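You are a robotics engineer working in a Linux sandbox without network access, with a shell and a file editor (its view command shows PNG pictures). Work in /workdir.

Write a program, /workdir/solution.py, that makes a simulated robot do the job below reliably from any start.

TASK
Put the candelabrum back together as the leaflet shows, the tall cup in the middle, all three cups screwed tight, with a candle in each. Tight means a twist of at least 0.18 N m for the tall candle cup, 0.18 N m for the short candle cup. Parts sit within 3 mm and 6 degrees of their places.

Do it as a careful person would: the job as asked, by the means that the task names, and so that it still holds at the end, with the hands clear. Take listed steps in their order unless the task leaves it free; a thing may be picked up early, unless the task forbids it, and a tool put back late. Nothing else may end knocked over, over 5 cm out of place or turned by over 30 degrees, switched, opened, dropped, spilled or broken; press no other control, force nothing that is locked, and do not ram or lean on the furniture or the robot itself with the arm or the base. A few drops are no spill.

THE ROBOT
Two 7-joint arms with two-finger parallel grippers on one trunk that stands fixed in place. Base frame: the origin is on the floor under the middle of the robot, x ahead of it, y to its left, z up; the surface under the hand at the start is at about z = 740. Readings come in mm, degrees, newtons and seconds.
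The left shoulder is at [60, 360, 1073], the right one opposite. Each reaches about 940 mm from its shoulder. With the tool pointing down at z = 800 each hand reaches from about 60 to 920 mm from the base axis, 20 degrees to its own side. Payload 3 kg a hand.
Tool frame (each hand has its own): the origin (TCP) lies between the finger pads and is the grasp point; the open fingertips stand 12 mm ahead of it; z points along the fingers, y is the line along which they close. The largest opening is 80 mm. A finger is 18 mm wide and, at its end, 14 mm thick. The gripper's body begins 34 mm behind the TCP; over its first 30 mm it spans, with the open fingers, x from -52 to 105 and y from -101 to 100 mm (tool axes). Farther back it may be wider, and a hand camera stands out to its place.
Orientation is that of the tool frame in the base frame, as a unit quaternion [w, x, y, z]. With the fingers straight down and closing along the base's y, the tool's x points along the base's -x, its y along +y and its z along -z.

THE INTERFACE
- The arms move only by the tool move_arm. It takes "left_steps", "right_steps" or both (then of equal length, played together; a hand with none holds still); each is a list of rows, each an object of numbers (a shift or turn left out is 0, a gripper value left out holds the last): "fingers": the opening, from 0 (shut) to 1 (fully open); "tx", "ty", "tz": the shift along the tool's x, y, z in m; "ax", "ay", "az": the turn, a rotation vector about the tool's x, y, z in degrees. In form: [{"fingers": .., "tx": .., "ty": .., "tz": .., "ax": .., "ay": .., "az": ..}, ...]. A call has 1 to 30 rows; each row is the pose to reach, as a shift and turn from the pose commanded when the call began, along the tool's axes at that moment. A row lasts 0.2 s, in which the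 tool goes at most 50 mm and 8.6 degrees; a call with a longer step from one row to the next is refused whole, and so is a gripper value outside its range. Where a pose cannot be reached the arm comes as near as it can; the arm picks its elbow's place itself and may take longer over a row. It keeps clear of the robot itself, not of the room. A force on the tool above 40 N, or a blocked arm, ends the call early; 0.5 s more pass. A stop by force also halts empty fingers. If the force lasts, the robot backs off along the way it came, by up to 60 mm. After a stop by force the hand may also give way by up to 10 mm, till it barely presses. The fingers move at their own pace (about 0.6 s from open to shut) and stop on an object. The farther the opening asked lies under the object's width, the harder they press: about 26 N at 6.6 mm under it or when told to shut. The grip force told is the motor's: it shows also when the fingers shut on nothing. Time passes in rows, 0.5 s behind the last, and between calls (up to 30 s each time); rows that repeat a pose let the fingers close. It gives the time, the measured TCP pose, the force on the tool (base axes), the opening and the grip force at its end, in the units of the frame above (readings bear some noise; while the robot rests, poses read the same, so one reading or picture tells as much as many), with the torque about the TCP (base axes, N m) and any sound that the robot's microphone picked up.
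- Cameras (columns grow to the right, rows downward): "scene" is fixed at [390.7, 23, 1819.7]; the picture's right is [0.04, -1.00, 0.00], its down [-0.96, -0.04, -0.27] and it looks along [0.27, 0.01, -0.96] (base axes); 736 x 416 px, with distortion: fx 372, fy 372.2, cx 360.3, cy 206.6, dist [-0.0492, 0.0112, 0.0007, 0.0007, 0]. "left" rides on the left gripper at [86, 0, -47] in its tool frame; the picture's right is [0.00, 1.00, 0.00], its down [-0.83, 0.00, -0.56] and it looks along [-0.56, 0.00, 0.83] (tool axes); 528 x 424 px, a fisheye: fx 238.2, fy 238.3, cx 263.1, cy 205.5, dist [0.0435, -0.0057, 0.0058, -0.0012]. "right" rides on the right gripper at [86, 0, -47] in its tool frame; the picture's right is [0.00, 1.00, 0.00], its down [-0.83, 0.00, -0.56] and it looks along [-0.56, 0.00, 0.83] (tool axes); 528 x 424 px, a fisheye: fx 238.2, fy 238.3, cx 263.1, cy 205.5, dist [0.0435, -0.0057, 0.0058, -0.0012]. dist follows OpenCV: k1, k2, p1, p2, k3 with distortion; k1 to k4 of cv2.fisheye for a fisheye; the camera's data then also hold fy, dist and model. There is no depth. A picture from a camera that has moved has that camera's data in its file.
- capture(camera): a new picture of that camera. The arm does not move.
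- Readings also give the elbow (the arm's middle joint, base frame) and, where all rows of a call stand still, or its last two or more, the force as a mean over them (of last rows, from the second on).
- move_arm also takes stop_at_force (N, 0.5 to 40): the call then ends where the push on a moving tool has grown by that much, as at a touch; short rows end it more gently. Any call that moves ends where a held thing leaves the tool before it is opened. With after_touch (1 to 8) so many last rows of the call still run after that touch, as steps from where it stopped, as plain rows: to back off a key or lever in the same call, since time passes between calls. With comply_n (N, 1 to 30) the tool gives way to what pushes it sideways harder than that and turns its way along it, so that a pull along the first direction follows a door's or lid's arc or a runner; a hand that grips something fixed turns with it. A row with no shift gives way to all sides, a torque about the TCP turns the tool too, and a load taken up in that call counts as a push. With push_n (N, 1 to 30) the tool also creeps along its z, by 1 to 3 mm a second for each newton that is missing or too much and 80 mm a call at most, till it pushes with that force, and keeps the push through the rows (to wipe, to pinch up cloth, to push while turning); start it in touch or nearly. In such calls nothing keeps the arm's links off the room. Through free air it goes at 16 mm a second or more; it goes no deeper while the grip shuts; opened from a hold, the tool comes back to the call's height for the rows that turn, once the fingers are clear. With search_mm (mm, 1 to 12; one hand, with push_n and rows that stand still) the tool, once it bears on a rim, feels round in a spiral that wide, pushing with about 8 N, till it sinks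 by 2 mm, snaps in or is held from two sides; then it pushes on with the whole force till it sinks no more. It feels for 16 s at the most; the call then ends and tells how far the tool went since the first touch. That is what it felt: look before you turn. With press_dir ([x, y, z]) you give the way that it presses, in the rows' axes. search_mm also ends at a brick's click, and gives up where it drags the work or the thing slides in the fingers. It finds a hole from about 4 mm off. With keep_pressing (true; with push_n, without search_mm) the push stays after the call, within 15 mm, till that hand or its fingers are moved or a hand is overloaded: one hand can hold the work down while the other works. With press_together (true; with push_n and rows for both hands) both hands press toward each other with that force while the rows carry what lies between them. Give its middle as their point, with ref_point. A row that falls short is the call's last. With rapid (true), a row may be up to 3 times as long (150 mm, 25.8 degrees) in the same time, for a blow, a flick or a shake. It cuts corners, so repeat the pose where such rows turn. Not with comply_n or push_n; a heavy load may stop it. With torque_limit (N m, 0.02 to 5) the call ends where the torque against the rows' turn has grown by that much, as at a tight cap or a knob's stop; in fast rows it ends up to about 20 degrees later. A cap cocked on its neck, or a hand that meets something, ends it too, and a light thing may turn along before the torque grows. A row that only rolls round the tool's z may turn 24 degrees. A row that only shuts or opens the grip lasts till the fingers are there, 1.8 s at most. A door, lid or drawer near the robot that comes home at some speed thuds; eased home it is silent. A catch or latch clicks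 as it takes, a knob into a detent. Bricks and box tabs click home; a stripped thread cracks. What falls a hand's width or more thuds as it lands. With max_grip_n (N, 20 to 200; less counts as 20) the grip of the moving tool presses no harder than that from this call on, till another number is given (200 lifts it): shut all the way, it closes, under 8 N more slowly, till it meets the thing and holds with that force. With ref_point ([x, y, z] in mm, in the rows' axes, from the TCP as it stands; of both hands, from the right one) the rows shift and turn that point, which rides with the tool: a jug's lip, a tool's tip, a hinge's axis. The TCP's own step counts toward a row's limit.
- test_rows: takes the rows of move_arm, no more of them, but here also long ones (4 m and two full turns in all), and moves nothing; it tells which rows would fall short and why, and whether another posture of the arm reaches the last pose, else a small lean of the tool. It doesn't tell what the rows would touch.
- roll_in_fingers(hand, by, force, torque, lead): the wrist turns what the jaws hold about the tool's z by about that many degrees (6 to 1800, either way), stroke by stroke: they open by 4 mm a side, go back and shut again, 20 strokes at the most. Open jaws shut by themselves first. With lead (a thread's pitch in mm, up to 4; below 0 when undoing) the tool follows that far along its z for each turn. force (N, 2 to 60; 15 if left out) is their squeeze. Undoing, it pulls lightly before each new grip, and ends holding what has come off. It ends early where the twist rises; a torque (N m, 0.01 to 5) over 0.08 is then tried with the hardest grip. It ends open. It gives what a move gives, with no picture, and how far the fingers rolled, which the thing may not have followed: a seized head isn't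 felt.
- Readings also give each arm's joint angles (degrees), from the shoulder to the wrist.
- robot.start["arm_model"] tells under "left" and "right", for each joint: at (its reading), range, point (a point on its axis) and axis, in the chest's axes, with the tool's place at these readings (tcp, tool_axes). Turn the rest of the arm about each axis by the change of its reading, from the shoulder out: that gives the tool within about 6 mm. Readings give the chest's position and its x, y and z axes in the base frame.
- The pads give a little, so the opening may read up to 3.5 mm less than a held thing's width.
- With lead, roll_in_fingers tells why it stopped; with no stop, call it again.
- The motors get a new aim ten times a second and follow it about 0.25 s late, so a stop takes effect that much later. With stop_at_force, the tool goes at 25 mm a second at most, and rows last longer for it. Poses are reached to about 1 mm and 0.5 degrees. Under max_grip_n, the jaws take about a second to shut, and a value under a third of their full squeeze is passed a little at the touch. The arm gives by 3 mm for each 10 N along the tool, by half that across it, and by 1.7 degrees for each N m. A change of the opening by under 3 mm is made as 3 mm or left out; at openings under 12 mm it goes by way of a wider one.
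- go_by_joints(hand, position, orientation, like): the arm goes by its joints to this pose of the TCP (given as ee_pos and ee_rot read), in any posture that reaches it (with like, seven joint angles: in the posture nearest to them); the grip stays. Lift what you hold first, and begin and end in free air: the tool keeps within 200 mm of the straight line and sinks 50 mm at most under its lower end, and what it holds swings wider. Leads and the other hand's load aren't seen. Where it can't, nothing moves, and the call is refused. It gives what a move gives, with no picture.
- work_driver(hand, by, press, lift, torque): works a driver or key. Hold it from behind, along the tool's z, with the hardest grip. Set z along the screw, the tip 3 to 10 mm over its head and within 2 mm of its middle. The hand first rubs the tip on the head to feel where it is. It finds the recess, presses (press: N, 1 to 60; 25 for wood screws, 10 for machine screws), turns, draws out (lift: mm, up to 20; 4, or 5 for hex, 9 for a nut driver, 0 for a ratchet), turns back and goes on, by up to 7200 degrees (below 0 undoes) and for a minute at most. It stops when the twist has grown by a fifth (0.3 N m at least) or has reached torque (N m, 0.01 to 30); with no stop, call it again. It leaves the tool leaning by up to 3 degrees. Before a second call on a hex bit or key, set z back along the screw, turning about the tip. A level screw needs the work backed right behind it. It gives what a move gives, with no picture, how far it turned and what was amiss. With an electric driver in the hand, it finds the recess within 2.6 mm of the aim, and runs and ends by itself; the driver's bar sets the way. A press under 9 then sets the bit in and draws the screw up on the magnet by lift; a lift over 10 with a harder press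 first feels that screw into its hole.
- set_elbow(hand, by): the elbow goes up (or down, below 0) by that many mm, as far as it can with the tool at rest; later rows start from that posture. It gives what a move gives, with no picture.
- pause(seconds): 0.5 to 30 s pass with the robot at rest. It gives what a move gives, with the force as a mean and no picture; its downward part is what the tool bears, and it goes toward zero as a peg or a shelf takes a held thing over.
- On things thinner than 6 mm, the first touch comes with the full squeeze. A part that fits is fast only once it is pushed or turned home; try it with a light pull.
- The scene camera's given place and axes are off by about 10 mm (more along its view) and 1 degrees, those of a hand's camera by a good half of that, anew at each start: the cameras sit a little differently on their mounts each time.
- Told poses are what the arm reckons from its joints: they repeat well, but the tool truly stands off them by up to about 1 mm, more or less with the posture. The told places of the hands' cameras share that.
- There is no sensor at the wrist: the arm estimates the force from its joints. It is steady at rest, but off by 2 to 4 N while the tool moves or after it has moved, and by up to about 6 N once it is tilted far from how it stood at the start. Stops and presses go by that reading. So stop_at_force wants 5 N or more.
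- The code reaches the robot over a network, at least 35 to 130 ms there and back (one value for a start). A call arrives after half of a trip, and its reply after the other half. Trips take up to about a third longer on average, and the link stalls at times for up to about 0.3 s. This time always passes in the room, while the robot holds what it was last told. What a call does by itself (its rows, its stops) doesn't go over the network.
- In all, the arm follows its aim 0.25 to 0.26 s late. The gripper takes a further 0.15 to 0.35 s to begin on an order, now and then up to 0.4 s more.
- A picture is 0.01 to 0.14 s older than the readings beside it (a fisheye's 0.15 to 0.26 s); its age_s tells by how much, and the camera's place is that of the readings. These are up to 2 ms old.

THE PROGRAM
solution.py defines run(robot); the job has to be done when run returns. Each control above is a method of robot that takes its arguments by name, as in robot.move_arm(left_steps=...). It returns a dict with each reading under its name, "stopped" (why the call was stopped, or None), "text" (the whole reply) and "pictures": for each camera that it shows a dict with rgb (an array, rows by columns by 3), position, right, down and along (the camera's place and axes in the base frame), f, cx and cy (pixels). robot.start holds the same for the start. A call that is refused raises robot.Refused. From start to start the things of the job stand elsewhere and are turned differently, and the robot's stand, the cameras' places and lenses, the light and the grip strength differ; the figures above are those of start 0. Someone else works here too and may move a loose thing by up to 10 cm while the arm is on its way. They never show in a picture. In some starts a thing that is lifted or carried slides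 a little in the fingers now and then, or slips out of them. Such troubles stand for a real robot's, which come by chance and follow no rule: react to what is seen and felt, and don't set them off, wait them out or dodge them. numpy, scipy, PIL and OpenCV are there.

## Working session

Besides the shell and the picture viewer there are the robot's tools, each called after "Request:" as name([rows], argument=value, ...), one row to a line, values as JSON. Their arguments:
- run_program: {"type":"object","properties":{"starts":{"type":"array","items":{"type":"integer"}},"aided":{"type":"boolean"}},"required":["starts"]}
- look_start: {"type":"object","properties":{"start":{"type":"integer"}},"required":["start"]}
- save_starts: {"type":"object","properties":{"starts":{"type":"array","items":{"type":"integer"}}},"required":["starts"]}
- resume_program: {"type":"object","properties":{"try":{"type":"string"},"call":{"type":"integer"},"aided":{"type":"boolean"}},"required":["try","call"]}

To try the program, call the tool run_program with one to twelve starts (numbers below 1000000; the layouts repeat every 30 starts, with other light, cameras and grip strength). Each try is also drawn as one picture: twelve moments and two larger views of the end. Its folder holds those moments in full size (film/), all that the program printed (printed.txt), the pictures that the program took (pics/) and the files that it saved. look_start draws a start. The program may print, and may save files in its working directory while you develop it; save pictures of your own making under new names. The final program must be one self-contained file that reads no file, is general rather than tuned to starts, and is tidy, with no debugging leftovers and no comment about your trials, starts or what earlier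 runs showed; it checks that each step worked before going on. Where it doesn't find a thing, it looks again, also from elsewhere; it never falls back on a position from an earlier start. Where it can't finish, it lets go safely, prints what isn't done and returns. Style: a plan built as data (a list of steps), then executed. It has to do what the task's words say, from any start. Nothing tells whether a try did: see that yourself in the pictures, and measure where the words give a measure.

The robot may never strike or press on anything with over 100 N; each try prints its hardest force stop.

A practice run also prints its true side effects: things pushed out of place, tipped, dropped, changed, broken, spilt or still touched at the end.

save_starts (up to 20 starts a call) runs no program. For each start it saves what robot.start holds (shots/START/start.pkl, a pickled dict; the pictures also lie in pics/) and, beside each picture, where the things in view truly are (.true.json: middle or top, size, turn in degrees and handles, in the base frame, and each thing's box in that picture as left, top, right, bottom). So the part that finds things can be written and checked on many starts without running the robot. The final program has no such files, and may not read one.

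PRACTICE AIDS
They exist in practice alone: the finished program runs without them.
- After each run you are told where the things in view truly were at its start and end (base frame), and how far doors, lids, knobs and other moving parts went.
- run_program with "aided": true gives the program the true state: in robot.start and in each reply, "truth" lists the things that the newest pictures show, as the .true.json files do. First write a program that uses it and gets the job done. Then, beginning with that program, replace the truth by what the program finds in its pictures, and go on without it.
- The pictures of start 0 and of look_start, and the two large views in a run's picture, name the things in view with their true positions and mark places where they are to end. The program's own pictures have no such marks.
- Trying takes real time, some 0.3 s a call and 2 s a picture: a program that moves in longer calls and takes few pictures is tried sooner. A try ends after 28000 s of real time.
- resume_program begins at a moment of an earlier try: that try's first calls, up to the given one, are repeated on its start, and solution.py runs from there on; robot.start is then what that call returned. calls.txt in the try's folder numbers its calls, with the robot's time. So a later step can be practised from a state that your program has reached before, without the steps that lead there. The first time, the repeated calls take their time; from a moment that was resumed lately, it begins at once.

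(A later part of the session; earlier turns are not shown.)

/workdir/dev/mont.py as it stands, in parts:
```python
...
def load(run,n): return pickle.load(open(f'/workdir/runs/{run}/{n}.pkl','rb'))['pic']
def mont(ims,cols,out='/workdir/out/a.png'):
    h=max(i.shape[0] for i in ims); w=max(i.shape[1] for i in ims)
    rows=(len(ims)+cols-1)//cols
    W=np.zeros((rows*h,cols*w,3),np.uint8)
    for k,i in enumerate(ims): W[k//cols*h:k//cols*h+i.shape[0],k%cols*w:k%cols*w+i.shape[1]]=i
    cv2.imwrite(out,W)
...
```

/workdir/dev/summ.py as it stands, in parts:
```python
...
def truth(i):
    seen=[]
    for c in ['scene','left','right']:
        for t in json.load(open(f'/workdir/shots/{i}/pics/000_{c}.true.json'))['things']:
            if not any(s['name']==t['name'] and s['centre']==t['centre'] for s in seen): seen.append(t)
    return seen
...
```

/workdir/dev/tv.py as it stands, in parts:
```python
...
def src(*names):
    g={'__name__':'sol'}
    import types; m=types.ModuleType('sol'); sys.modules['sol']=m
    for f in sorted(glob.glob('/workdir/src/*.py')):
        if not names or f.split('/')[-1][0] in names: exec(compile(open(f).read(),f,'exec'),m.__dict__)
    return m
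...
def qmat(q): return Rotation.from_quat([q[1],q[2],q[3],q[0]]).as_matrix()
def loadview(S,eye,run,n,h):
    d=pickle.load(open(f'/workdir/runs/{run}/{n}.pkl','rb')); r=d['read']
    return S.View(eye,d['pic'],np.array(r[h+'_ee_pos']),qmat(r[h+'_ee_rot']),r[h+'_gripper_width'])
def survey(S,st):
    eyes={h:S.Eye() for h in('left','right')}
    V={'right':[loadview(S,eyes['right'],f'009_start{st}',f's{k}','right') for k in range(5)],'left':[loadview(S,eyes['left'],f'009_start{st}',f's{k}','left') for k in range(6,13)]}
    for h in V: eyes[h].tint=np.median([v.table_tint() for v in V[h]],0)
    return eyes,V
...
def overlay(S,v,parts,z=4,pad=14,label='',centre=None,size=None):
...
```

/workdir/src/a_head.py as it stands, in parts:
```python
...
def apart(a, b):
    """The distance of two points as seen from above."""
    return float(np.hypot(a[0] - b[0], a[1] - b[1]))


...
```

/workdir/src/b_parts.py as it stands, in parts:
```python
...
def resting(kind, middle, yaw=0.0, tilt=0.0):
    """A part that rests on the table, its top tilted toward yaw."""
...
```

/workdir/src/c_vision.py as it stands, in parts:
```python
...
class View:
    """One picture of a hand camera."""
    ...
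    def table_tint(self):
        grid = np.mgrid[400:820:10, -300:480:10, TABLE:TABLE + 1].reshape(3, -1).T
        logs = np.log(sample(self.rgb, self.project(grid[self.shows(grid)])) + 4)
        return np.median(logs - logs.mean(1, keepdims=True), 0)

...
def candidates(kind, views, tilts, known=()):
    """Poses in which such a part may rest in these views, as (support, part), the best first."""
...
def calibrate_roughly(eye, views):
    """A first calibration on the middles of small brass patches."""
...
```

```bash
cd /workdir; cat src/c_vision.py; cat dev/tv.py; cat dev/mont.py dev/summ.py
```

```text
# ---------------------------------------------------------------- pictures

def finger_boxes(opening):
    """Both fingers as boxes (low corner, high corner) in the tool frame."""
    boxes = []
    for side in (1, -1):
        for half, inner, outer, back, front in ((9, 0, 14, -8, 12), (10, 4, 21, -20, -8),
                                                (11, 8, 27, -34, -20)):
            low, high = sorted((side * (opening / 2 + inner), side * (opening / 2 + outer)))
            boxes.append(((-half, low, back), (half, high, front)))
    return boxes


PALM_BOX = ((-24, -102, -92), (24, 102, -34))


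class Eye:
    """A hand camera's own errors: of its place on the mount and of its colours."""

    def __init__(self):
        self.fix = np.zeros(6)      # shift and turn, in the camera's axes
        self.tint = None            # the table's colour as this camera shows it
        self.sightings = []         # (view, mark, height, pixel), to calibrate on


class View:
    """One picture of a hand camera."""

    def __init__(self, eye, picture, tool_pos, tool_rot, opening):
        self.eye, self.lens = eye, picture
        self.rgb = np.asarray(picture["rgb"], np.float32)
        self.told_pos = np.array(picture["position"], float)
        self.told_axes = np.array([picture[k] for k in ("right", "down", "along")], float).T
        self.tool_pos, self.tool_rot, self.opening = tool_pos, tool_rot, opening
        self.maps = {}

    def pose(self, fix=None):
        fix = self.eye.fix if fix is None else fix
        return self.told_pos + self.told_axes @ fix[:3], self.told_axes @ turn(fix[3:])

    def bend(self, angle):
        k, square = self.lens["dist"], angle * angle
        return angle * (1 + square * (k[0] + square * (k[1] + square * (k[2] + square * k[3]))))

    def project(self, points, fix=None):
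        origin, axes = self.pose(fix)
        local = (np.asarray(points) - origin) @ axes
        off = np.hypot(local[..., 0], local[..., 1]) + 1e-9
        scale = self.bend(np.minimum(np.arctan2(off, local[..., 2]), 1.5)) / off
        return np.stack([self.lens["cx"] + self.lens["f"] * scale * local[..., 0],
                         self.lens["cy"] + self.lens["fy"] * scale * local[..., 1]], -1)

    def rays(self, pixels):
        x = (pixels[..., 0] - self.lens["cx"]) / self.lens["f"]
        y = (pixels[..., 1] - self.lens["cy"]) / self.lens["fy"]
        off = np.hypot(x, y) + 1e-9
        angle = off
        for _ in range(5):
            angle = angle * off / self.bend(angle)
        local = np.stack([x / off * np.sin(angle), y / off * np.sin(angle), np.cos(angle)], -1)
        return local @ self.pose()[1].T

    def on_level(self, pixel, z):
        origin, ray = self.pose()[0], self.rays(np.asarray(pixel, float))
        return origin + ray * (z - origin[2]) / min(ray[2], -1e-3)

    def scale(self, point):
        """Pixels to the mm at this point."""
        return self.lens["f"] / np.linalg.norm(point - self.pose()[0])

    def usable(self):
        """Where the picture shows the room, and not the gripper or the lens's rim."""
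        if "usable" not in self.maps:
            rows, columns = self.rgb.shape[:2]
            pixels = np.dstack(np.meshgrid(np.arange(0.5, columns, 2), np.arange(0.5, rows, 2)))
            rays = self.rays(pixels)
            free = rays @ self.pose()[1][:, 2] > np.cos(1.03)
            origin = (self.pose()[0] - self.tool_pos) @ self.tool_rot
            inverse = 1.0 / (rays @ self.tool_rot + 1e-9)
            for low, high in finger_boxes(self.opening) + [PALM_BOX]:
                a, b = (np.array(low) - origin) * inverse, (np.array(high) - origin) * inverse
                free &= np.minimum(a, b).max(-1).clip(0) > np.maximum(a, b).min(-1)
            free = cv2.erode(free.astype(np.uint8), disc(2), borderValue=0)
            self.maps["usable"] = cv2.resize(free, (columns, rows), interpolation=cv2.INTER_NEAREST)
        return self.maps["usable"]

    def shows(self, points):
        return sample(self.usable(), self.project(points)) > 0

    def table_tint(self):
        grid = np.mgrid[400:820:10, -300:480:10, TABLE:TABLE + 1].reshape(3, -1).T
        logs = np.log(sample(self.rgb, self.project(grid[self.shows(grid)])) + 4)
        return np.median(logs - logs.mean(1, keepdims=True), 0)

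    def tones(self):
        """Yellowness, greenness and brightness as log ratios; the table's hue is zero."""
        if "tones" not in self.maps:
            red, green, blue = cv2.split(np.log(cv2.GaussianBlur(self.rgb, (0, 0), 0.7) + 4)
                                         - self.eye.tint.astype(np.float32))
            self.maps["tones"] = red - blue, green - (red + blue) / 2, (red + green + blue) / 3
        return self.maps["tones"]

    def likeness(self, stuff):
        """A map that drops by about 1 where a thing of this stuff ends."""
        if stuff not in self.maps:
            yellow, green, bright = self.tones()
            if stuff == "brass":
                glare = ramp(self.rgb[..., 0], 215, 245)
                like = np.maximum(ramp(yellow, 0.35, 0.8) * ramp(green + 0.15 * yellow, -0.12, 0.02), glare)
            elif stuff == "ruby":
                like = ramp(-green, 0.08, 0.3)
            elif stuff == "wax":
                like = np.where(yellow < 0.6, yellow.clip(-0.2, 0.4) / 0.2 + bright / 0.8, bright / 0.8)
            elif stuff == "marble":
                like = green.clip(-0.05, 0.2) / 0.1 + yellow.clip(-0.1, 0.2) / 0.3
            else:
                like = -bright / 0.5 - yellow
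            self.maps[stuff] = like.astype(np.float32)
        return self.maps[stuff]

    def colours(self):
        """Linear colours with the hue stressed, in which edges are pinned down."""
        if "colours" not in self.maps:
            red, green, blue = cv2.split(cv2.GaussianBlur(self.rgb, (0, 0), 0.6)
                                         * np.exp(-self.eye.tint).astype(np.float32))
            self.maps["colours"] = cv2.merge([red - blue, 1.5 * (green - (red + blue) / 2),
                                              (red + green + blue) / 6])
        return self.maps["colours"]

    def patches(self, stuff):
        """A mask of what may be a part of this stuff."""
        yellow, green, _ = self.tones()
        if stuff == "wax":
            yellow = cv2.GaussianBlur(yellow, (0, 0), 1.0)
            width = int(16 * self.scale(self.on_level((self.lens["cx"], 120), TABLE + 50))) + 3
            strong = cv2.dilate((yellow > 0.55).astype(np.uint8), disc(3))
            mask = (cv2.morphologyEx(yellow, cv2.MORPH_TOPHAT, disc(width)) > 0.11) & (strong == 0)
            mask = cv2.morphologyEx(mask.astype(np.uint8), cv2.MORPH_OPEN, disc(2))
        elif stuff == "marble":
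            mask = (cv2.GaussianBlur(green, (0, 0), 2.0) > 0.045) & (yellow < 0.3)
            mask = cv2.morphologyEx(mask.astype(np.uint8), cv2.MORPH_OPEN, disc(2))
            mask = cv2.morphologyEx(mask, cv2.MORPH_CLOSE, disc(7))
        else:
            mask = (self.likeness(stuff) > 0.5).astype(np.uint8)
        return ndimage.binary_fill_holes(mask).astype(np.uint8) * self.usable()

    def cover(self, parts, grow=0):
        """A mask of where these parts show."""
        mask = np.zeros(self.rgb.shape[:2], np.uint8)
        for part in parts:
            draw(mask, [self.project(part.at(piece)) for piece in part.kind.slices])
        return cv2.dilate(mask, disc(grow)) if grow else mask


def sample(image, pixels):
    """The image at these pixels; zero outside it."""
    flat = np.ascontiguousarray(pixels, np.float32).reshape(-1, 2)
    if not len(flat):
        return np.zeros(pixels.shape[:-1] + image.shape[2:], image.dtype)
    padded = np.resize(flat, (-(-len(flat) // 256), 256, 2))
    values = cv2.remap(image, padded, None, cv2.INTER_LINEAR).reshape(-1, *image.shape[2:])
    return values[:len(flat)].reshape(pixels.shape[:-1] + image.shape[2:])


def draw(mask, pieces):
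    for pixels in pieces:
        cv2.fillConvexPoly(mask, cv2.convexHull(np.round(pixels * 16).astype(np.int32)), 1, shift=4)


# ---------------------------------------------------------------- fitting outlines

def outline(view, part):
    """Points on the part that bound it in this view, with their outward normals in the picture."""
    points = part.at(part.kind.points)
    pixels = view.project(points)
    corner = pixels.min(0) - 3
    size = pixels.max(0) + 3 - corner
    zoom = float(np.clip(400 / size.max(), 2, 8))
    mask = np.zeros(np.ceil(size[::-1] * zoom).astype(int), np.uint8)
    cuts = np.cumsum([len(piece) for piece in part.kind.slices])[:-1]
    draw(mask, np.split((pixels - corner) * zoom, cuts))
    line = max(cv2.findContours(mask, cv2.RETR_EXTERNAL, cv2.CHAIN_APPROX_NONE)[0], key=len)
    line = ndimage.gaussian_filter1d(line[:, 0] / zoom + corner, 0.5 * zoom, axis=0, mode="wrap")
    way = np.roll(line, -int(zoom), 0) - np.roll(line, int(zoom), 0)
    every = max(int(1.5 * zoom), len(line) // 160)
    line, way = line[::every], way[::every]
    normals = way[:, ::-1] * (-1, 1) / (np.linalg.norm(way, axis=1, keepdims=True) + 1e-9)
    origin = view.pose()[0]
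    nearest = np.linalg.norm(line[:, None] - pixels[None, ::2], axis=2).argmin(1) * 2
    depth = np.linalg.norm(points[nearest] - origin, axis=1, keepdims=True)
    return origin + view.rays(line) * depth, normals


def hole_outline(view, part):
    radius, height = part.kind.hole
    points = part.at(ring(radius, (0, 0, height)))
    pixels = view.project(points)
    way = np.roll(pixels, -1, 0) - np.roll(pixels, 1, 0)
    normals = way[:, ::-1] * (-1, 1) / (np.linalg.norm(way, axis=1, keepdims=True) + 1e-9)
    return points, normals * np.sign(((pixels - pixels.mean(0)) * normals).sum())


def find_edges(view, stuff, pixels, normals, reach):
    """How far out along each normal the stuff's edge lies, and how clear it is (0 to 1)."""
    steps = np.arange(-reach - 1.5, reach + 1.6, 0.5)
    spots = pixels[:, None] + normals[:, None] * steps[:, None]
    colours = sample(view.colours(), spots)
    sharp = np.linalg.norm(colours[:, 4:-2] - colours[:, 2:-4], axis=2)
    if stuff == "steel":
        clear = ramp(np.linalg.norm(colours[:, 6:] - colours[:, :-6], axis=2), 2, 12)
    else:
        like = sample(view.likeness(stuff), spots)
        clear = ramp(like[:, :-6] - like[:, 6:], 0.1, 0.7)
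    steps = steps[3:-3]
    merit = clear * sharp
    best = (merit * np.exp(-0.7 * (steps / reach) ** 2)).argmax(1)
    near = np.abs(steps - steps[best, None]) < 1.1
    weights = near * merit ** 2 + 1e-9
    return (weights * steps).sum(1) / weights.sum(1), clear[np.arange(len(best)), best]


def measure(view, part, reach, hidden=None):
    """Outline points, normals, edge offsets and clearness for what this view shows of the part."""
    lines = [(part.kind.stuff, *outline(view, part))]
    if part.kind.hole and part.state != "fitted":
        toward = view.pose()[0] - part.middle
        facing = part.rot[:, 2] @ toward / np.linalg.norm(toward)
        if facing * part.kind.hole[0] * view.scale(part.middle) > 3.0:
            lines.append(("hole", *hole_outline(view, part)))
    found = []
    for stuff, points, normals in lines:
        pixels = view.project(points)
        keep = sample(view.usable(), pixels) > 0
        if hidden is not None and stuff != "hole":
            keep &= sample(hidden, pixels + normals) == 0
        found.append((points[keep], normals[keep],
                      *find_edges(view, stuff, pixels[keep], normals[keep], reach)))
    return [np.concatenate(column) for column in zip(*found)]


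def shifts(*ways, doubt=30.0):
    """Freedoms of a fit: (shift and turn for one unit, how many units it may be off)."""
    return [(np.r_[way, 0, 0, 0], doubt) for way in ways]


def turns(*axes, doubt=30.0):
    return [(np.r_[0, 0, 0, axis], doubt) for axis in axes]


def on_table(part):
    """The freedoms of a part that rests on the table."""
    round_from_above = abs(part.rot[2, 2]) > 0.9 and not part.kind.extra
    return shifts((1, 0, 0), (0, 1, 0)) + ([] if round_from_above else turns(UP))


def fit(part, views, freedoms=None, reaches=(8, 4, 2), hidden=None):
    """Moves a copy of the part till its outline lies on the pictures' edges.

    Returns the copy and the share of its visible outline that the pictures bear out.
    """
    freedoms = freedoms or on_table(part)
    ways = np.array([way for way, _ in freedoms], float)
    stiffness = np.diag([doubt ** -2.0 for _, doubt in freedoms])
    hidden = hidden or {}
    moved = np.zeros(len(ways))
    for reach in reaches:
        slopes, offsets, weights = [], [], []
        for view in views:
            points, normals, offset, clear = measure(view, part, reach, hidden.get(view))
            flows = ways[:, None, :3] + np.cross(np.radians(ways[:, None, 3:]), points - part.middle)
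            change = (view.project(points + 0.1 * flows) - view.project(points)) / 0.1
            slopes.append((change * normals).sum(2).T)
            offsets.append(offset)
            weights.append(clear)
        slopes, offsets, weights = map(np.concatenate, (slopes, offsets, weights))
        if len(offsets) < 12:
            return part, 0.0
        step = np.zeros(len(ways))
        for spread in reach * np.array([1.0, 0.6, 0.4, 0.3, 0.3]):
            trust = weights / (1 + ((offsets - slopes @ step) / spread) ** 2) ** 2
            step = np.linalg.solve(slopes.T @ (trust[:, None] * slopes) + stiffness,
                                   slopes.T @ (trust * offsets) - stiffness @ moved)
        moved += step
        shift, spin = step @ ways[:, :3], turn(step @ ways[:, 3:])
        part = replace(part, pos=part.middle + shift + spin @ (part.pos - part.middle),
                       rot=spin @ part.rot)
    return part, float(np.mean(weights * np.exp(-((offsets - slopes @ step) / 1.2) ** 2)))


def blobs(view, stuff, known=()):
    """Patches of this stuff that no known part explains.

    Each is (middle pixel, area in pixels, the two pixels at the ends of its long axis).
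    """
    mask = view.patches(stuff) & (1 - view.cover(known, 2))
    count, labels, stats, middles = cv2.connectedComponentsWithStats(mask)
    found = []
    for index in range(1, count):
        if stats[index, cv2.CC_STAT_AREA] >= 40:
            pixels = np.argwhere(labels == index)[:, ::-1] - middles[index]
            spread, axes = np.linalg.eigh(pixels.T @ pixels / len(pixels))
            half = axes[:, 1] * np.sqrt(spread[1])
            found.append((middles[index], len(pixels), (middles[index] - half, middles[index] + half)))
    return found


def seeing(views, part):
    """The views that show the part well."""
    points = part.at(part.kind.points[::7])
    return [view for view in views if view.shows(points).mean() > 0.8
            and view.pose()[0][2] - part.middle[2] > 0.6 * apart(view.pose()[0], part.middle)]


def candidates(kind, views, tilts, known=()):
    """Poses in which such a part may rest in these views, as (support, part), the best first."""
    guesses = []
    for view in views:
        for middle, area, ends in blobs(view, kind.stuff, known):
            for tilt in tilts:
                z = resting(kind, (0, 0), 0, tilt).middle[2]
                place = view.on_level(middle, z)
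                if not (280 < place[0] < 1050 and -480 < place[1] < 750):
                    continue
                yaw = yaw_of(view.on_level(ends[1], z) - view.on_level(ends[0], z))
                for way in ((yaw, yaw + 180) if 0 < tilt < 180 else (yaw if kind.extra else 0,)):
                    part = resting(kind, place, way, tilt)
                    misfit = abs(np.log(area / (view.cover([part]).sum() + 1.0)))
                    if misfit < 0.75:
                        guesses.append((misfit, part))
    tried, found = [], []
    hidden = {view: view.cover(known, 1) for view in views}
    for _, part in sorted(guesses, key=lambda guess: guess[0]):
        if any(apart(part.middle, other.middle) < 0.4 * kind.radius + 4
               and part.rot[:, 2] @ other.rot[:, 2] > 0.9 for other in tried):
            continue
        tried.append(part)
        good = seeing(views, part)
        if len(good) >= min(2, len(views)):
            part, support = fit(part, good, reaches=(12, 6, 3, 2) if kind is BASE else (6, 3, 2),
                                hidden=hidden)
            found.append((support, part))
            tried.append(part)
    return sorted(found, key=lambda entry: -entry[0])


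# ---------------------------------------------------------------- calibrating

def calibrate(eye, free_heights=False):
    """Finds the camera's true place on the hand from marks that it saw from several poses."""
    sightings = eye.sightings
    marks = {mark: index for index, mark in enumerate({s[1]: 0 for s in sightings})}
    which = np.array([marks[s[1]] for s in sightings])
    heights = np.array([s[2] for s in sightings])
    pixels = np.array([s[3] for s in sightings])
    groups = {view: np.array([s[0] is view for s in sightings]) for view, *_ in sightings}
    places = np.array([view.on_level(pixel, z) for view, _, z, pixel in sightings])
    doubts = np.array([np.hypot(0.3, 0.3 * s[0].scale(p)) for s, p in zip(sightings, places)])
    first = np.array([places[which == index].mean(0) for index in range(len(marks))])
    first[:, 2] = 0.0

    def errors(values):
        fix, spots = values[:6], values[6:].reshape(-1, 3)
        points = spots[which] + heights[:, None] * UP
        seen = np.empty_like(pixels)
        for view, group in groups.items():
            seen[group] = view.project(points[group], fix)
        return np.r_[((seen - pixels) / doubts[:, None]).ravel(), fix / (8, 8, 8, 1, 1, 1),
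                     spots[:, 2] / (6.0 if free_heights else 0.2)]

    eye.fix = least_squares(errors, np.r_[eye.fix, first.ravel()], loss="cauchy", f_scale=2.0,
                            max_nfev=25).x[:6]
    for view in groups:
        view.maps.pop("usable", None)


def calibrate_roughly(eye, views):
    """A first calibration on the middles of small brass patches."""
    marks = []
    for view in views:
        for middle, area, _ in blobs(view, "brass"):
            place = view.on_level(middle, TABLE + 12)
            size = np.sqrt(area) / view.scale(place)
            whole = view.shows(place + ring(0.8 * size, (0, 0, 0), count=12)).all()
            if whole and 14 < size < 60:
                mark = next((m for m in marks if apart(m[0][0], place) < 22), None)
                if mark is None:
                    marks.append([(place, view, middle)])
                else:
                    mark.append((place, view, middle))
    eye.sightings = [(view, index, TABLE + 12, pixel) for index, mark in enumerate(marks)
                     if len(mark) >= 3 for _, view, pixel in mark]
    if len(eye.sightings) >= 9:
        calibrate(eye, free_heights=True)
    eye.sightings = []


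def note_sighting(view, part, mark):
    """Keeps the pixel at which this view shows the part, for calibrating."""
    seen, support = fit(part, [view], reaches=(4, 2, 2))
    if support > 0.6:
        view.eye.sightings.append((view, mark, seen.middle[2], view.project(seen.middle)))


import sys,pickle,json,glob,time; sys.path.insert(0,'/workdir/dev')
from mont import mont
from summ import truth
def src(*names):
    g={'__name__':'sol'}
    import types; m=types.ModuleType('sol'); sys.modules['sol']=m
    for f in sorted(glob.glob('/workdir/src/*.py')):
        if not names or f.split('/')[-1][0] in names: exec(compile(open(f).read(),f,'exec'),m.__dict__)
    return m
import numpy as np,cv2
from scipy.spatial.transform import Rotation
def qmat(q): return Rotation.from_quat([q[1],q[2],q[3],q[0]]).as_matrix()
def loadview(S,eye,run,n,h):
    d=pickle.load(open(f'/workdir/runs/{run}/{n}.pkl','rb')); r=d['read']
    return S.View(eye,d['pic'],np.array(r[h+'_ee_pos']),qmat(r[h+'_ee_rot']),r[h+'_gripper_width'])
def survey(S,st):
    eyes={h:S.Eye() for h in('left','right')}
    V={'right':[loadview(S,eyes['right'],f'009_start{st}',f's{k}','right') for k in range(5)],'left':[loadview(S,eyes['left'],f'009_start{st}',f's{k}','left') for k in range(6,13)]}
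    for h in V: eyes[h].tint=np.median([v.table_tint() for v in V[h]],0)
    return eyes,V
STARTS=[1,3,7,9,11,12,15,16,20,25,26,29]
def overlay(S,v,parts,z=4,pad=14,label='',centre=None,size=None):
    px=np.vstack([v.project(p.at(p.kind.points)) for p in parts]); c=(px.min(0)+px.max(0))/2
    size=size or (px.max(0)-px.min(0)).max()+2*pad
    z=z if z>0 else -z/size
    M=np.array([[-z,0,z*(c[0]+size/2)],[0,-z,z*(c[1]+size/2)]])
    im=cv2.warpAffine(np.ascontiguousarray(v.rgb[...,::-1]).astype(np.uint8),M,(int(size*z),int(size*z)),flags=cv2.INTER_CUBIC)
    for p in parts:
        P,N,off,cl=S.measure(v,p,2)
        for q,o,k in zip(v.project(P),off,cl):
            u=M@[q[0],q[1],1]; cv2.circle(im,(int(u[0]*16),int(u[1]*16)),16,(0,255,0) if k>0.5 and abs(o)<1 else (255,0,255),-1,cv2.LINE_AA,4)
    cv2.putText(im,label,(4,14),0,0.45,(0,255,255),1)
    return im
import pickle,cv2,glob,numpy as np,sys
def load(run,n): return pickle.load(open(f'/workdir/runs/{run}/{n}.pkl','rb'))['pic']
def mont(ims,cols,out='/workdir/out/a.png'):
    h=max(i.shape[0] for i in ims); w=max(i.shape[1] for i in ims)
    rows=(len(ims)+cols-1)//cols
    W=np.zeros((rows*h,cols*w,3),np.uint8)
    for k,i in enumerate(ims): W[k//cols*h:k//cols*h+i.shape[0],k%cols*w:k%cols*w+i.shape[1]]=i
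    cv2.imwrite(out,W)
def crop(p,box=None,s=1,label=None):
    im=p['rgb'][:,:,::-1]
    if box: im=im[box[1]:box[3],box[0]:box[2]]
    im=cv2.resize(np.ascontiguousarray(im[::-1,::-1]),None,fx=s,fy=s,interpolation=cv2.INTER_CUBIC)
    if label: cv2.putText(im,label,(4,14),0,0.5,(0,255,255),1)
    return im
import json,pickle,numpy as np
def truth(i):
    seen=[]
    for c in ['scene','left','right']:
        for t in json.load(open(f'/workdir/shots/{i}/pics/000_{c}.true.json'))['things']:
            if not any(s['name']==t['name'] and s['centre']==t['centre'] for s in seen): seen.append(t)
    return seen
if __name__=='__main__':
  for i in range(30):
    s=pickle.load(open(f'shots/{i}/start.pkl','rb'))
    print('==',i,s['left_ee_pos'],s['right_ee_pos'],s['chest position'],s['pictures']['scene']['position'])
    for t in sorted(truth(i),key=lambda t:t['name']):
        print('  ',t['name'],t['centre'],t['size'],t['yaw'],t['tilt'],t['foot_top_z'],{k:v for k,v in t.items() if k not in('name','centre','size','yaw','tilt','foot_top_z','box')} or '')
```

```bash
cd /workdir; cat dev/lib0.py; cat solution.py | tail -50
```

```text
import numpy as np, cv2, pickle, time, os
from scipy.spatial.transform import Rotation as Rot
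def qmat(q): return Rot.from_quat([q[1],q[2],q[3],q[0]]).as_matrix()
def mquat(R):
    x,y,z,w=Rot.from_matrix(R).as_quat(); return [float(w),float(x),float(y),float(z)]
def rv(v): return Rot.from_rotvec(np.radians(v)).as_matrix()
DOWN=np.diag([-1.,1.,-1.])
def down(yaw=0,pitch=0): return rv([0,0,yaw])@rv([0,-pitch,0])@DOWN
class Bot:
    def __init__(s,robot):
        s.r=robot; s.last=robot.start
        s.cmd={h:s.meas(h) for h in('left','right')}
    def meas(s,h): return np.array(s.last[h+'_ee_pos'],float),qmat(s.last[h+'_ee_rot'])
    def rows(s,h,poses,fingers=None):
        p0,R0=s.cmd[h]; out=[]
        for p,R in poses:
            t=R0.T@(p-p0)/1000; a=np.degrees(Rot.from_matrix(R0.T@R).as_rotvec())
            d=dict(tx=t[0],ty=t[1],tz=t[2],ax=a[0],ay=a[1],az=a[2])
            if fingers is not None: d['fingers']=fingers
            out.append({k:float(v) for k,v in d.items()})
        return out
    def go(s,h,p,R=None,fingers=None,step=45,astep=8,**kw):
        p=np.array(p,float); p0,R0=s.cmd[h]; R=R0 if R is None else R
        w=Rot.from_matrix(R0.T@R).as_rotvec()
        n=max(1,int(np.ceil(max(np.linalg.norm(p-p0)/step,np.degrees(np.linalg.norm(w))/astep))))
        poses=[(p0+(p-p0)*k/n,R0@Rot.from_rotvec(w*k/n).as_matrix()) for k in range(1,n+1)]
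        while poses:
            ch,poses=poses[:20],poses[20:]
            s.last=s.r.move_arm(**{h+'_steps':s.rows(h,ch,fingers)},**kw)
            if s.last['stopped']:
                s.cmd[h]=s.meas(h); break
            s.cmd[h]=ch[-1]
        return s.last
    def cap(s,h,name=None):
        r=s.r.capture(camera=h); p=r['pictures'][h]
        if name: pickle.dump({'pic':p,'read':{k:v for k,v in r.items() if k not in('pictures',)}},open(name+'.pkl','wb'))
        return p
def brief(b,h,tag=''):
    r=b.last
    extra=[l[:150] for l in r['text'].split('\n') if not l.startswith(('left','right','chest','t:','stops so'))]
    print(tag,'t',r['t'],'pos',r[h+'_ee_pos'],'F',r[h+'_ft_force'],'T',r[h+'_ft_torque'],'w',r[h+'_gripper_width'],r[h+'_gripper_force'],extra)
def sync(b,h): b.cmd[h]=b.meas(h)
def grip(b,h,f,**kw):
    b.last=b.r.move_arm(**{h+'_steps':[{'fingers':f}]},**kw); return b.last
def tr(r,name): return [t for t in r['truth'] if t['name']==name]
def show(b,names=None):
    r=b.r.capture(camera='scene')
    for t in r['truth']:
        if names is None or t['name'] in names: print('   ',t['name'],t['centre'],t['yaw'],t['tilt'],t['foot_top_z'],{k:v for k,v in t.items() if k not in('name','centre','size','yaw','tilt','foot_top_z','box')} or '')

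def where(b,h,name,near):
    r=b.r.capture(camera=h)
    c=tr(r,name)
    if not c: c=tr(b.r.capture(camera='scene'),name)
    return min(c,key=lambda t:np.hypot(*(np.array(t['centre'][:2])-near)))
def fine(b,h,p):
    b.go(h,p); e=np.array(p)-b.meas(h)[0]; b.go(h,b.cmd[h][0]+e)
def pick(b,h,name,xy,zg,w,yaw,zs=1000):
    p=b.cmd[h][0]; xy=np.array(xy,float)
    b.go(h,[p[0],p[1],max(zs,p[2])]); b.go(h,[*xy,zs],down(yaw),fingers=min(1,(w+20)/80))
    while True:
        b.go(h,[*xy,zg+45]); t=where(b,h,name,xy); n=np.array(t['centre'][:2])
        if np.hypot(*(n-xy))<2: break
        print('moved',n); xy=n
    b.go(h,[*xy,zg],step=15); grip(b,h,0); brief(b,h,'grip '+name)
    b.go(h,[*xy,zs]); sync(b,h)
def search(b,h,n=6,mm=3):
    b.last=b.r.move_arm(**{h+'_steps':[{}]*3},push_n=n,search_mm=mm); sync(b,h); brief(b,h,'search')
def thread(b,h,name,xy,ztop,bottom,zend,w,yaw,zs=1000):
    b.go(h,[*xy,zs],down(yaw))
    fine(b,h,[*xy,ztop+bottom+4])
    for k in range(4):
        p=b.cmd[h][0]
        b.go(h,[p[0],p[1],zend],step=4,stop_at_force=6); brief(b,h,'insert')
        if not b.last['stopped'] or b.meas(h)[0][2]<zend+4: break
        search(b,h)
        if b.meas(h)[0][2]<zend+4: break
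def release(b,h,name,w,zs=1000):
    grip(b,h,min(1,(w+16)/80)); brief(b,h,'open')
    p=b.cmd[h][0]
    b.go(h,[p[0],p[1],p[2]+40]); r=b.r.capture(camera=h)
    print([ (t['name'],t['centre'],t['yaw'],t['tilt'],t['foot_top_z']) for t in r['truth'] if t['name'] in(name,'marble base','cross arm')])
    b.go(h,[p[0],p[1],zs]); sync(b,h)
def roll(b,h,**kw):
    T=time.time()
    b.last=b.r.roll_in_fingers(hand=h,**kw); sync(b,h); brief(b,h,'roll'); print('   real',time.time()-T,b.last['stopped'],b.last[h+'_joint angles'])
def tell(b,names):
    print([ (t['name'],t['centre'],t['yaw'],t['tilt'],t['foot_top_z']) for t in b.last['truth'] if t['name'] in names and t['centre'][2]>800])
        if names is None or t['name'] in names: print('   ',t['name'],t['centre'],t['yaw'],t['tilt'],t['foot_top_z'],{k:v for k,v in t.items() if k not in('name','centre','size','yaw','tilt','foot_top_z','box')} or '')

def where(b,h,name,near):
    r=b.r.capture(camera=h)
    c=tr(r,name)
    if not c: c=tr(b.r.capture(camera='scene'),name)
    return min(c,key=lambda t:np.hypot(*(np.array(t['centre'][:2])-near)))
def fine(b,h,p):
    b.go(h,p); e=np.array(p)-b.meas(h)[0]; b.go(h,b.cmd[h][0]+e)
def pick(b,h,name,xy,zg,w,yaw,zs=1000):
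    p=b.cmd[h][0]; xy=np.array(xy,float)
    b.go(h,[p[0],p[1],max(zs,p[2])]); b.go(h,[*xy,zs],down(yaw),fingers=min(1,(w+20)/80))
    while True:
        b.go(h,[*xy,zg+45]); t=where(b,h,name,xy); n=np.array(t['centre'][:2])
        if np.hypot(*(n-xy))<2: break
        print('moved',n); xy=n
    b.go(h,[*xy,zg],step=15); grip(b,h,0); brief(b,h,'grip '+name)
    b.go(h,[*xy,zs]); sync(b,h)
def search(b,h,n=6,mm=3):
    b.last=b.r.move_arm(**{h+'_steps':[{}]*3},push_n=n,search_mm=mm); sync(b,h); brief(b,h,'search')
def thread(b,h,name,xy,ztop,bottom,zend,w,yaw,zs=1000):
    b.go(h,[*xy,zs],down(yaw))
    fine(b,h,[*xy,ztop+bottom+4])
    for k in range(4):
        p=b.cmd[h][0]
        b.go(h,[p[0],p[1],zend],step=4,stop_at_force=6); brief(b,h,'insert')
        if not b.last['stopped'] or b.meas(h)[0][2]<zend+4: break
        search(b,h)
        if b.meas(h)[0][2]<zend+4: break
def release(b,h,name,w,zs=1000):
    grip(b,h,min(1,(w+16)/80)); brief(b,h,'open')
    p=b.cmd[h][0]
    b.go(h,[p[0],p[1],p[2]+40]); r=b.r.capture(camera=h)
    print([ (t['name'],t['centre'],t['yaw'],t['tilt'],t['foot_top_z']) for t in r['truth'] if t['name'] in(name,'marble base','cross arm')])
    b.go(h,[p[0],p[1],zs]); sync(b,h)
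def roll(b,h,**kw):
    T=time.time()
    b.last=b.r.roll_in_fingers(hand=h,**kw); sync(b,h); brief(b,h,'roll'); print('   real',time.time()-T,b.last['stopped'],b.last[h+'_joint angles'])
def tell(b,names):
    print([ (t['name'],t['centre'],t['yaw'],t['tilt'],t['foot_top_z']) for t in b.last['truth'] if t['name'] in names and t['centre'][2]>800])
SURVEY=[('right',(430,-150,1030),0,-20),('right',(520,-130,1030),80,-15),('right',(720,-170,1030),80,-10),('right',(700,-130,1030),0,-10),('right',(620,-90,1030),-70,-15),('right',(400,-420,1100),0,0),
 ('left',(440,360,1030),0,-20),('left',(500,300,1030),-85,-15),('left',(720,320,1030),-85,-10),('left',(720,380,1030),0,-10),('left',(740,300,1030),80,-10),('left',(520,270,1030),80,-15),('left',(660,170,1030),0,-10)]
def run(robot):
    T=time.time(); print('wall',time.strftime('%H:%M:%S'))
    b=Bot(robot)
    b.go('left',[450,380,1080])
    for k,(h,p,yaw,pitch) in enumerate(SURVEY):
        b.go(h,p,down(yaw,pitch)); print(k,np.round(b.meas(h)[0]-p,1),b.last[h+'_joint angles'],b.last['stopped'])
        if k!=5: b.cap(h,f's{k}')
    print('real',time.time()-T,time.strftime('%H:%M:%S'))
```

```bash
cd /workdir; python - <<'E'
import pickle,numpy as np
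d=pickle.load(open('runs/009_start1/s0.pkl','rb'))
print(d['read'].keys()); print({k:v for k,v in d['pic'].items() if k!='rgb'})
s=pickle.load(open('shots/1/start.pkl','rb'))
print(s.keys()); print({k:v for k,v in s['pictures']['right'].items() if k!='rgb'})
import json; print(json.dumps(s['arm_model'])[:3000])
print(s['text'][:1500])
E
ls runs
```

```text
dict_keys(['stopped', 'text', 'taken', 'truth'])
{'position': array([ 364.4, -149.7, 1104. ]), 'right': array([-1.e-04,  1.e+00,  0.e+00]), 'down': array([9.680e-01, 1.000e-04, 2.509e-01]), 'along': array([ 2.509e-01,  1.000e-04, -9.680e-01]), 'f': 238.2, 'cx': 263.1, 'cy': 205.5, 'fy': 238.3, 'dist': array([ 0.0435, -0.0057,  0.0058, -0.0012]), 'model': 'fisheye', 'age_s': 0.232}
dict_keys(['stopped', 'text', 't', 'left_ee_pos', 'left_ee_rot', 'left_ft_force', 'left_ft_torque', 'left_gripper_width', 'left_gripper_force', 'left_joint angles', 'left_elbow', 'right_ee_pos', 'right_ee_rot', 'right_ft_force', 'right_ft_torque', 'right_gripper_width', 'right_gripper_force', 'right_joint angles', 'right_elbow', 'chest position', 'chest axes', 'pictures', 'arm_model'])
{'position': array([ 536.8, -158.6, 1133. ]), 'right': array([0.0057, 1.    , 0.0012]), 'down': array([ 0.8261, -0.0053,  0.5635]), 'along': array([ 0.5635, -0.0022, -0.8261]), 'f': 238.2, 'cx': 263.1, 'cy': 205.5, 'fy': 238.3, 'dist': array([ 0.0435, -0.0057,  0.0058, -0.0012]), 'model': 'fisheye', 'age_s': 0.237}
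{"left": {"at": [-3.58, -16.12, -0.42, 136.63, -0.1, 59.49, -3.96], "range": [[-164.0, 164.0], [-99.0, 99.0], [-164.0, 164.0], [6.0, 174.0], [-164.0, 164.0], [-33.0, 179.0], [-209.0, 119.0]], "point": [[60.0, 360.0, 0.0], [60.0, 360.0, 0.0], [-27.6, 354.5, 303.6], [51.5, 360.1, 326.5], [423.3, 385.7, 202.6], [423.3, 385.7, 202.6], [511.1, 391.7, 95.6]], "axis": [[0.0, 0.0, -1.0], [-0.0625, 0.998, 0.0], [0.2771, 0.0173, -0.9607], [-0.0696, 0.9976, -0.0021], [-0.8595, -0.0589, 0.5077], [-0.0687, 0.9976, -0.0006], [-0.0001, 0.0006, 1.0]], "slides": [false, false, false, false, false, false, false], "tcp": [511.1, 391.7, -4.4], "tool_axes": [[-1.0, 0.0004, -0.0001], [0.0004, 1.0, -0.0006], [0.0001, -0.0006, -1.0]]}, "right": {"at": [15.06, 7.94, 4.82, 106.24, -0.72, 65.81, 20.44], "range": [[-164.0, 164.0], [-99.0, 99.0], [-164.0, 164.0], [6.0, 174.0], [-164.0, 164.0], [-33.0, 179.0], [-209.0, 119.0]], "point": [[60.0, -360.0, 0.0], [60.0, -360.0, 0.0], [102.2, -348.7, 313.0], [179.0, -320.8, 301.6], [540.0, -189.6, 219.8], [540.0, -189.6, 219.8], [622.7, -159.3, 112.8]], "axis": [[0.0, 0.0, 1.0], [-0.2598, 0.9657, 0.0], [0.1334, 0.0359, 0.9904], [-0.3392, 0.9407, 0.0116], [0.8568, 0.314, -0.4092], [-0.344, 0.939, 0.0001], [0.0006, 0.0004, -1.0]], "slides": [false, false, false, false, false, false, false], "tcp": [622.8, -159.3, 12.8], "tool_axes": [[-1.0, 0.0056, -0.0006], [0.0056, 1.0, 0.0004], [0.0006, 0.0004, -1.0]]}}
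t: 0.0
left_ee_pos: [511.2, 391.8, 1068.4]
left_ee_rot: [0.0, 0.0, 1.0, 0.0]
left_ft_force: [0.0, 0.0, 0.0]
left_ft_torque: [0.0, 0.0, 0.0]
left_gripper_width: 80.0
left_gripper_force: 0.1
left_joint angles: [-3.6, -16.1, -0.4, 136.6, -0.1, 59.5, -4.0]
left_elbow: [51.0, 359.9, 1399.0]
right_ee_pos: [622.9, -159.5, 1085.7]
right_ee_rot: [0.0, 0.003, 1.0, 0.0]
right_ft_force: [0.0, 0.0, 0.0]
right_ft_torque: [0.0, 0.0, 0.0]
right_gripper_width: 80.0
right_gripper_force: 0.0
right_joint angles: [15.1, 7.9, 4.8, 106.2, -0.7, 65.8, 20.4]
right_elbow: [178.9, -321.0, 1375.0]
chest position: [-0.1, -0.0, 1073.0]
chest axes: [[1.0, 0.0, 0.0], [0.0, 1.0, 0.0], [0.0, 0.0, 1.0]]
003_start0
004_start0
005_start0
006_start0
007_start0
008_start0
009_start1
009_start11
009_start12
009_start15
009_start16
009_start20
009_start25
009_start26
009_start29
009_start3
009_start7
009_start9
```

```bash
cd /workdir; python - <<'E'
import re
s=open('dev/tv.py').read()
s=s.replace('''    d=pickle.load(open(f'/workdir/runs/{run}/{n}.pkl','rb')); r=d['read']
    return S.View(eye,d['pic'],np.array(r[h+'_ee_pos']),qmat(r[h+'_ee_rot']),r[h+'_gripper_width'])''','''    p=pickle.load(open(f'/workdir/runs/{run}/{n}.pkl','rb'))['pic']
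    A=np.array([p[k] for k in('right','down','along')]).T
    M=np.array([[0,1,0],[-0.8263,0,-0.5632],[-0.5632,0,0.8263]]).T
    R=A@M.T
    return S.View(eye,p,np.array(p['position'])-R@[86,0,-47],R,opening)''').replace("def loadview(S,eye,run,n,h):","def loadview(S,eye,run,n,h=None,opening=80):")
open('dev/tv.py','w').write(s)
E
cat > dev/t1.py <<'E'
import sys; sys.path.insert(0,'/workdir/dev')
from tv import *
S=src()
np.set_printoptions(precision=2,suppress=True)
for st in map(int,sys.argv[1:]):
    eyes,V=survey(S,st); T=truth(st)
    t0=time.time()
    for h in V: S.calibrate_roughly(eyes[h],V[h]); print(st,h,eyes[h].fix,eyes[h].tint)
    print('cal',time.time()-t0)
    views=V['left']+V['right']
    for kind in S.INVENTORY:
        t0=time.time()
        c=S.candidates(kind,views,[kind.lean] if kind is S.TALL_CUP else [0])
        out=[]
        for sup,p in c[:S.INVENTORY[kind]+2]:
            t=min(T,key=lambda t:S.apart(t['centre'],p.middle))
            out.append(f"{sup:.2f} {t['name'][:9]} {S.apart(t['centre'],p.middle):.1f}")
        print(f'  {kind.name:17s} {time.time()-t0:.1f}s',' | '.join(out))
E
python dev/t1.py 1 3
```

```text
1 right [-4.62 -2.38  5.15 -0.17  0.64 -0.34] [ 0.01  0.03 -0.04]
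1 left [-2.74 -0.55 -5.22 -0.07 -0.15  0.03] [ 0.11  0.01 -0.12]
cal 0.6588096618652344
  marble base       0.7s 0.45 marble ba 1.5
  bell foot         0.6s 0.73 bell foot 0.9 | 0.73 bell foot 1.0 | 0.29 drip pan 6.8
  fluted stem       1.2s 0.60 fluted st 1.1 | 0.49 short can 1.7 | 0.46 short can 2.1
  ruby glass ball   0.1s 0.71 ruby glas 3.0
  beaded collar     0.9s 0.86 beaded co 0.7 | 0.86 beaded co 0.7 | 0.51 cross arm 2.4
  cross arm         0.8s 0.75 cross arm 1.8 | 0.75 cross arm 1.7 | 0.75 cross arm 1.9
  spool neck        1.4s 0.73 spool nec 0.4 | 0.73 spool nec 0.4 | 0.47 cross arm 86.5
  drip pan          0.5s 0.54 drip pan 0.6 | 0.51 drip pan 1.6 | 0.40 bell foot 2.7 | 0.33 drip pan 2.9 | 0.25 beaded co 8.3
  tall candle cup   3.3s 0.63 tall cand 1.0 | 0.35 cross arm 10.1 | 0.33 short can 9.7
  short candle cup  1.4s 0.48 short can 1.2 | 0.48 short can 1.1 | 0.30 fluted st 1.8 | 0.21 cross arm 4.5
  candle            1.0s 0.75 dinner ca 1.6 | 0.74 dinner ca 1.8 | 0.74 dinner ca 5.1 | 0.69 dinner ca 0.4 | 0.69 dinner ca 0.3
3 right [  0.62  -2.71 -13.56  -0.37  -0.2   -0.35] [ 0.02  0.02 -0.05]
3 left [-0.21  1.77 -6.15  0.2  -0.33  0.41] [ 0.03  0.03 -0.06]
cal 0.6144888401031494
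  marble base       0.7s 0.49 marble ba 2.0 | 0.49 marble ba 1.8
  bell foot         0.5s 0.58 bell foot 2.1 | 0.35 drip pan 0.7 | 0.27 drip pan 8.4
  fluted stem       0.9s 0.90 fluted st 3.5 | 0.59 short can 2.4 | 0.55 short can 2.6
  ruby glass ball   0.1s 0.70 ruby glas 0.5 | 0.70 ruby glas 0.4 | 0.16 short can 121.6
  beaded collar     0.7s 0.59 beaded co 3.6 | 0.40 fluted st 8.5 | 0.38 drip pan 3.9
  cross arm         0.7s 0.74 cross arm 3.4 | 0.74 cross arm 3.5 | 0.12 drip pan 3.3
  spool neck        1.0s 0.75 spool nec 1.9 | 0.51 fluted st 1.1 | 0.50 fluted st 1.4
  drip pan          0.6s 0.67 drip pan 0.8 | 0.46 drip pan 3.6 | 0.45 bell foot 4.4 | 0.44 drip pan 1.5 | 0.27 fluted st 14.8
  tall candle cup   2.6s 0.47 tall cand 2.1 | 0.47 tall cand 2.1 | 0.46 fluted st 10.8
  short candle cup  1.0s 0.52 short can 1.6 | 0.52 short can 1.6 | 0.48 short can 0.6 | 0.36 fluted st 2.7
  candle            0.6s 0.69 dinner ca 0.1 | 0.66 dinner ca 0.2 | 0.64 dinner ca 1.7 | 0.64 dinner ca 1.3 | 0.61 dinner ca 0.9
```

```bash
cd /workdir; cat > dev/t2.py <<'E'
import sys; sys.path.insert(0,'/workdir/dev')
from tv import *
S=src()
np.set_printoptions(precision=2,suppress=True)
T=truth(0)
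K={k.name:k for k in S.INVENTORY}; K['dinner candle']=S.CANDLE
eyes={h:S.Eye() for h in('left','right')}
L=dict(bell0='bell foot',stem0='fluted stem',ball0='ruby glass ball',arm0='cross arm',armend0='cross arm',tall0='tall candle cup',collar0='beaded collar',short0='short candle cup')
Rr=dict(candle0='dinner candle',pan0='drip pan',short20='short candle cup')
ims=[]
for h,D in(('left',L),('right',Rr)):
    V={n:loadview(S,eyes[h],'004_start0',n) for n in D}
    eyes[h].tint=np.median([v.table_tint() for v in V.values()],0)
    for n,name in D.items():
        v=V[n]; t=min([t for t in T if t['name']==name],key=lambda t:S.apart(t['centre'],v.tool_pos))
        k=K[name]
        p=S.resting(k,t['centre'],t['yaw']+(180 if k is S.TALL_CUP else 0),85 if k is S.TALL_CUP else 0)
        q,sup=S.fit(p,[v],reaches=(12,6,3,2))
        print(n,v.tool_pos,q.middle-p.middle,sup)
        ims.append(overlay(S,v,[q],z=-440,label=n))
mont(ims,4)
E
python dev/t2.py
```

```text
bell0 [535.37 308.49 790.03] [-1.26 -2.34  0.  ] 0.7376737960477714
stem0 [431.71 300.7  812.01] [-1.18 -2.68  0.  ] 0.5885954375810395
ball0 [595.61 389.73 800.03] [ 2.1  -0.91  0.  ] 0.6867761264650978
arm0 [768.69 448.51 789.91] [ 3.25 -3.13  0.  ] 0.6203285816963815
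armend0 [718.22 380.06 799.36] [-2.12 -0.52  0.  ] 0.5046040081246665
tall0 [699.57 219.73 804.42] [-1.05 -1.04  0.  ] 0.7758319780339662
collar0 [796.22 142.1  789.9 ] [ 0.09 -0.35  0.  ] 0.658035817142486
short0 [732.52  62.48 809.53] [-0.83 -0.23  0.  ] 0.5050999365935338
candle0 [ 592.46 -121.47  825.43] [ 1.09 -0.01  0.  ] 0.6206018885246211
pan0 [558.74 -24.72 790.08] [1.8  0.18 0.  ] 0.29842321531356414
short20 [ 623.76 -180.54  800.84] [-0.94  0.63  0.  ] 0.3621539180610758
```

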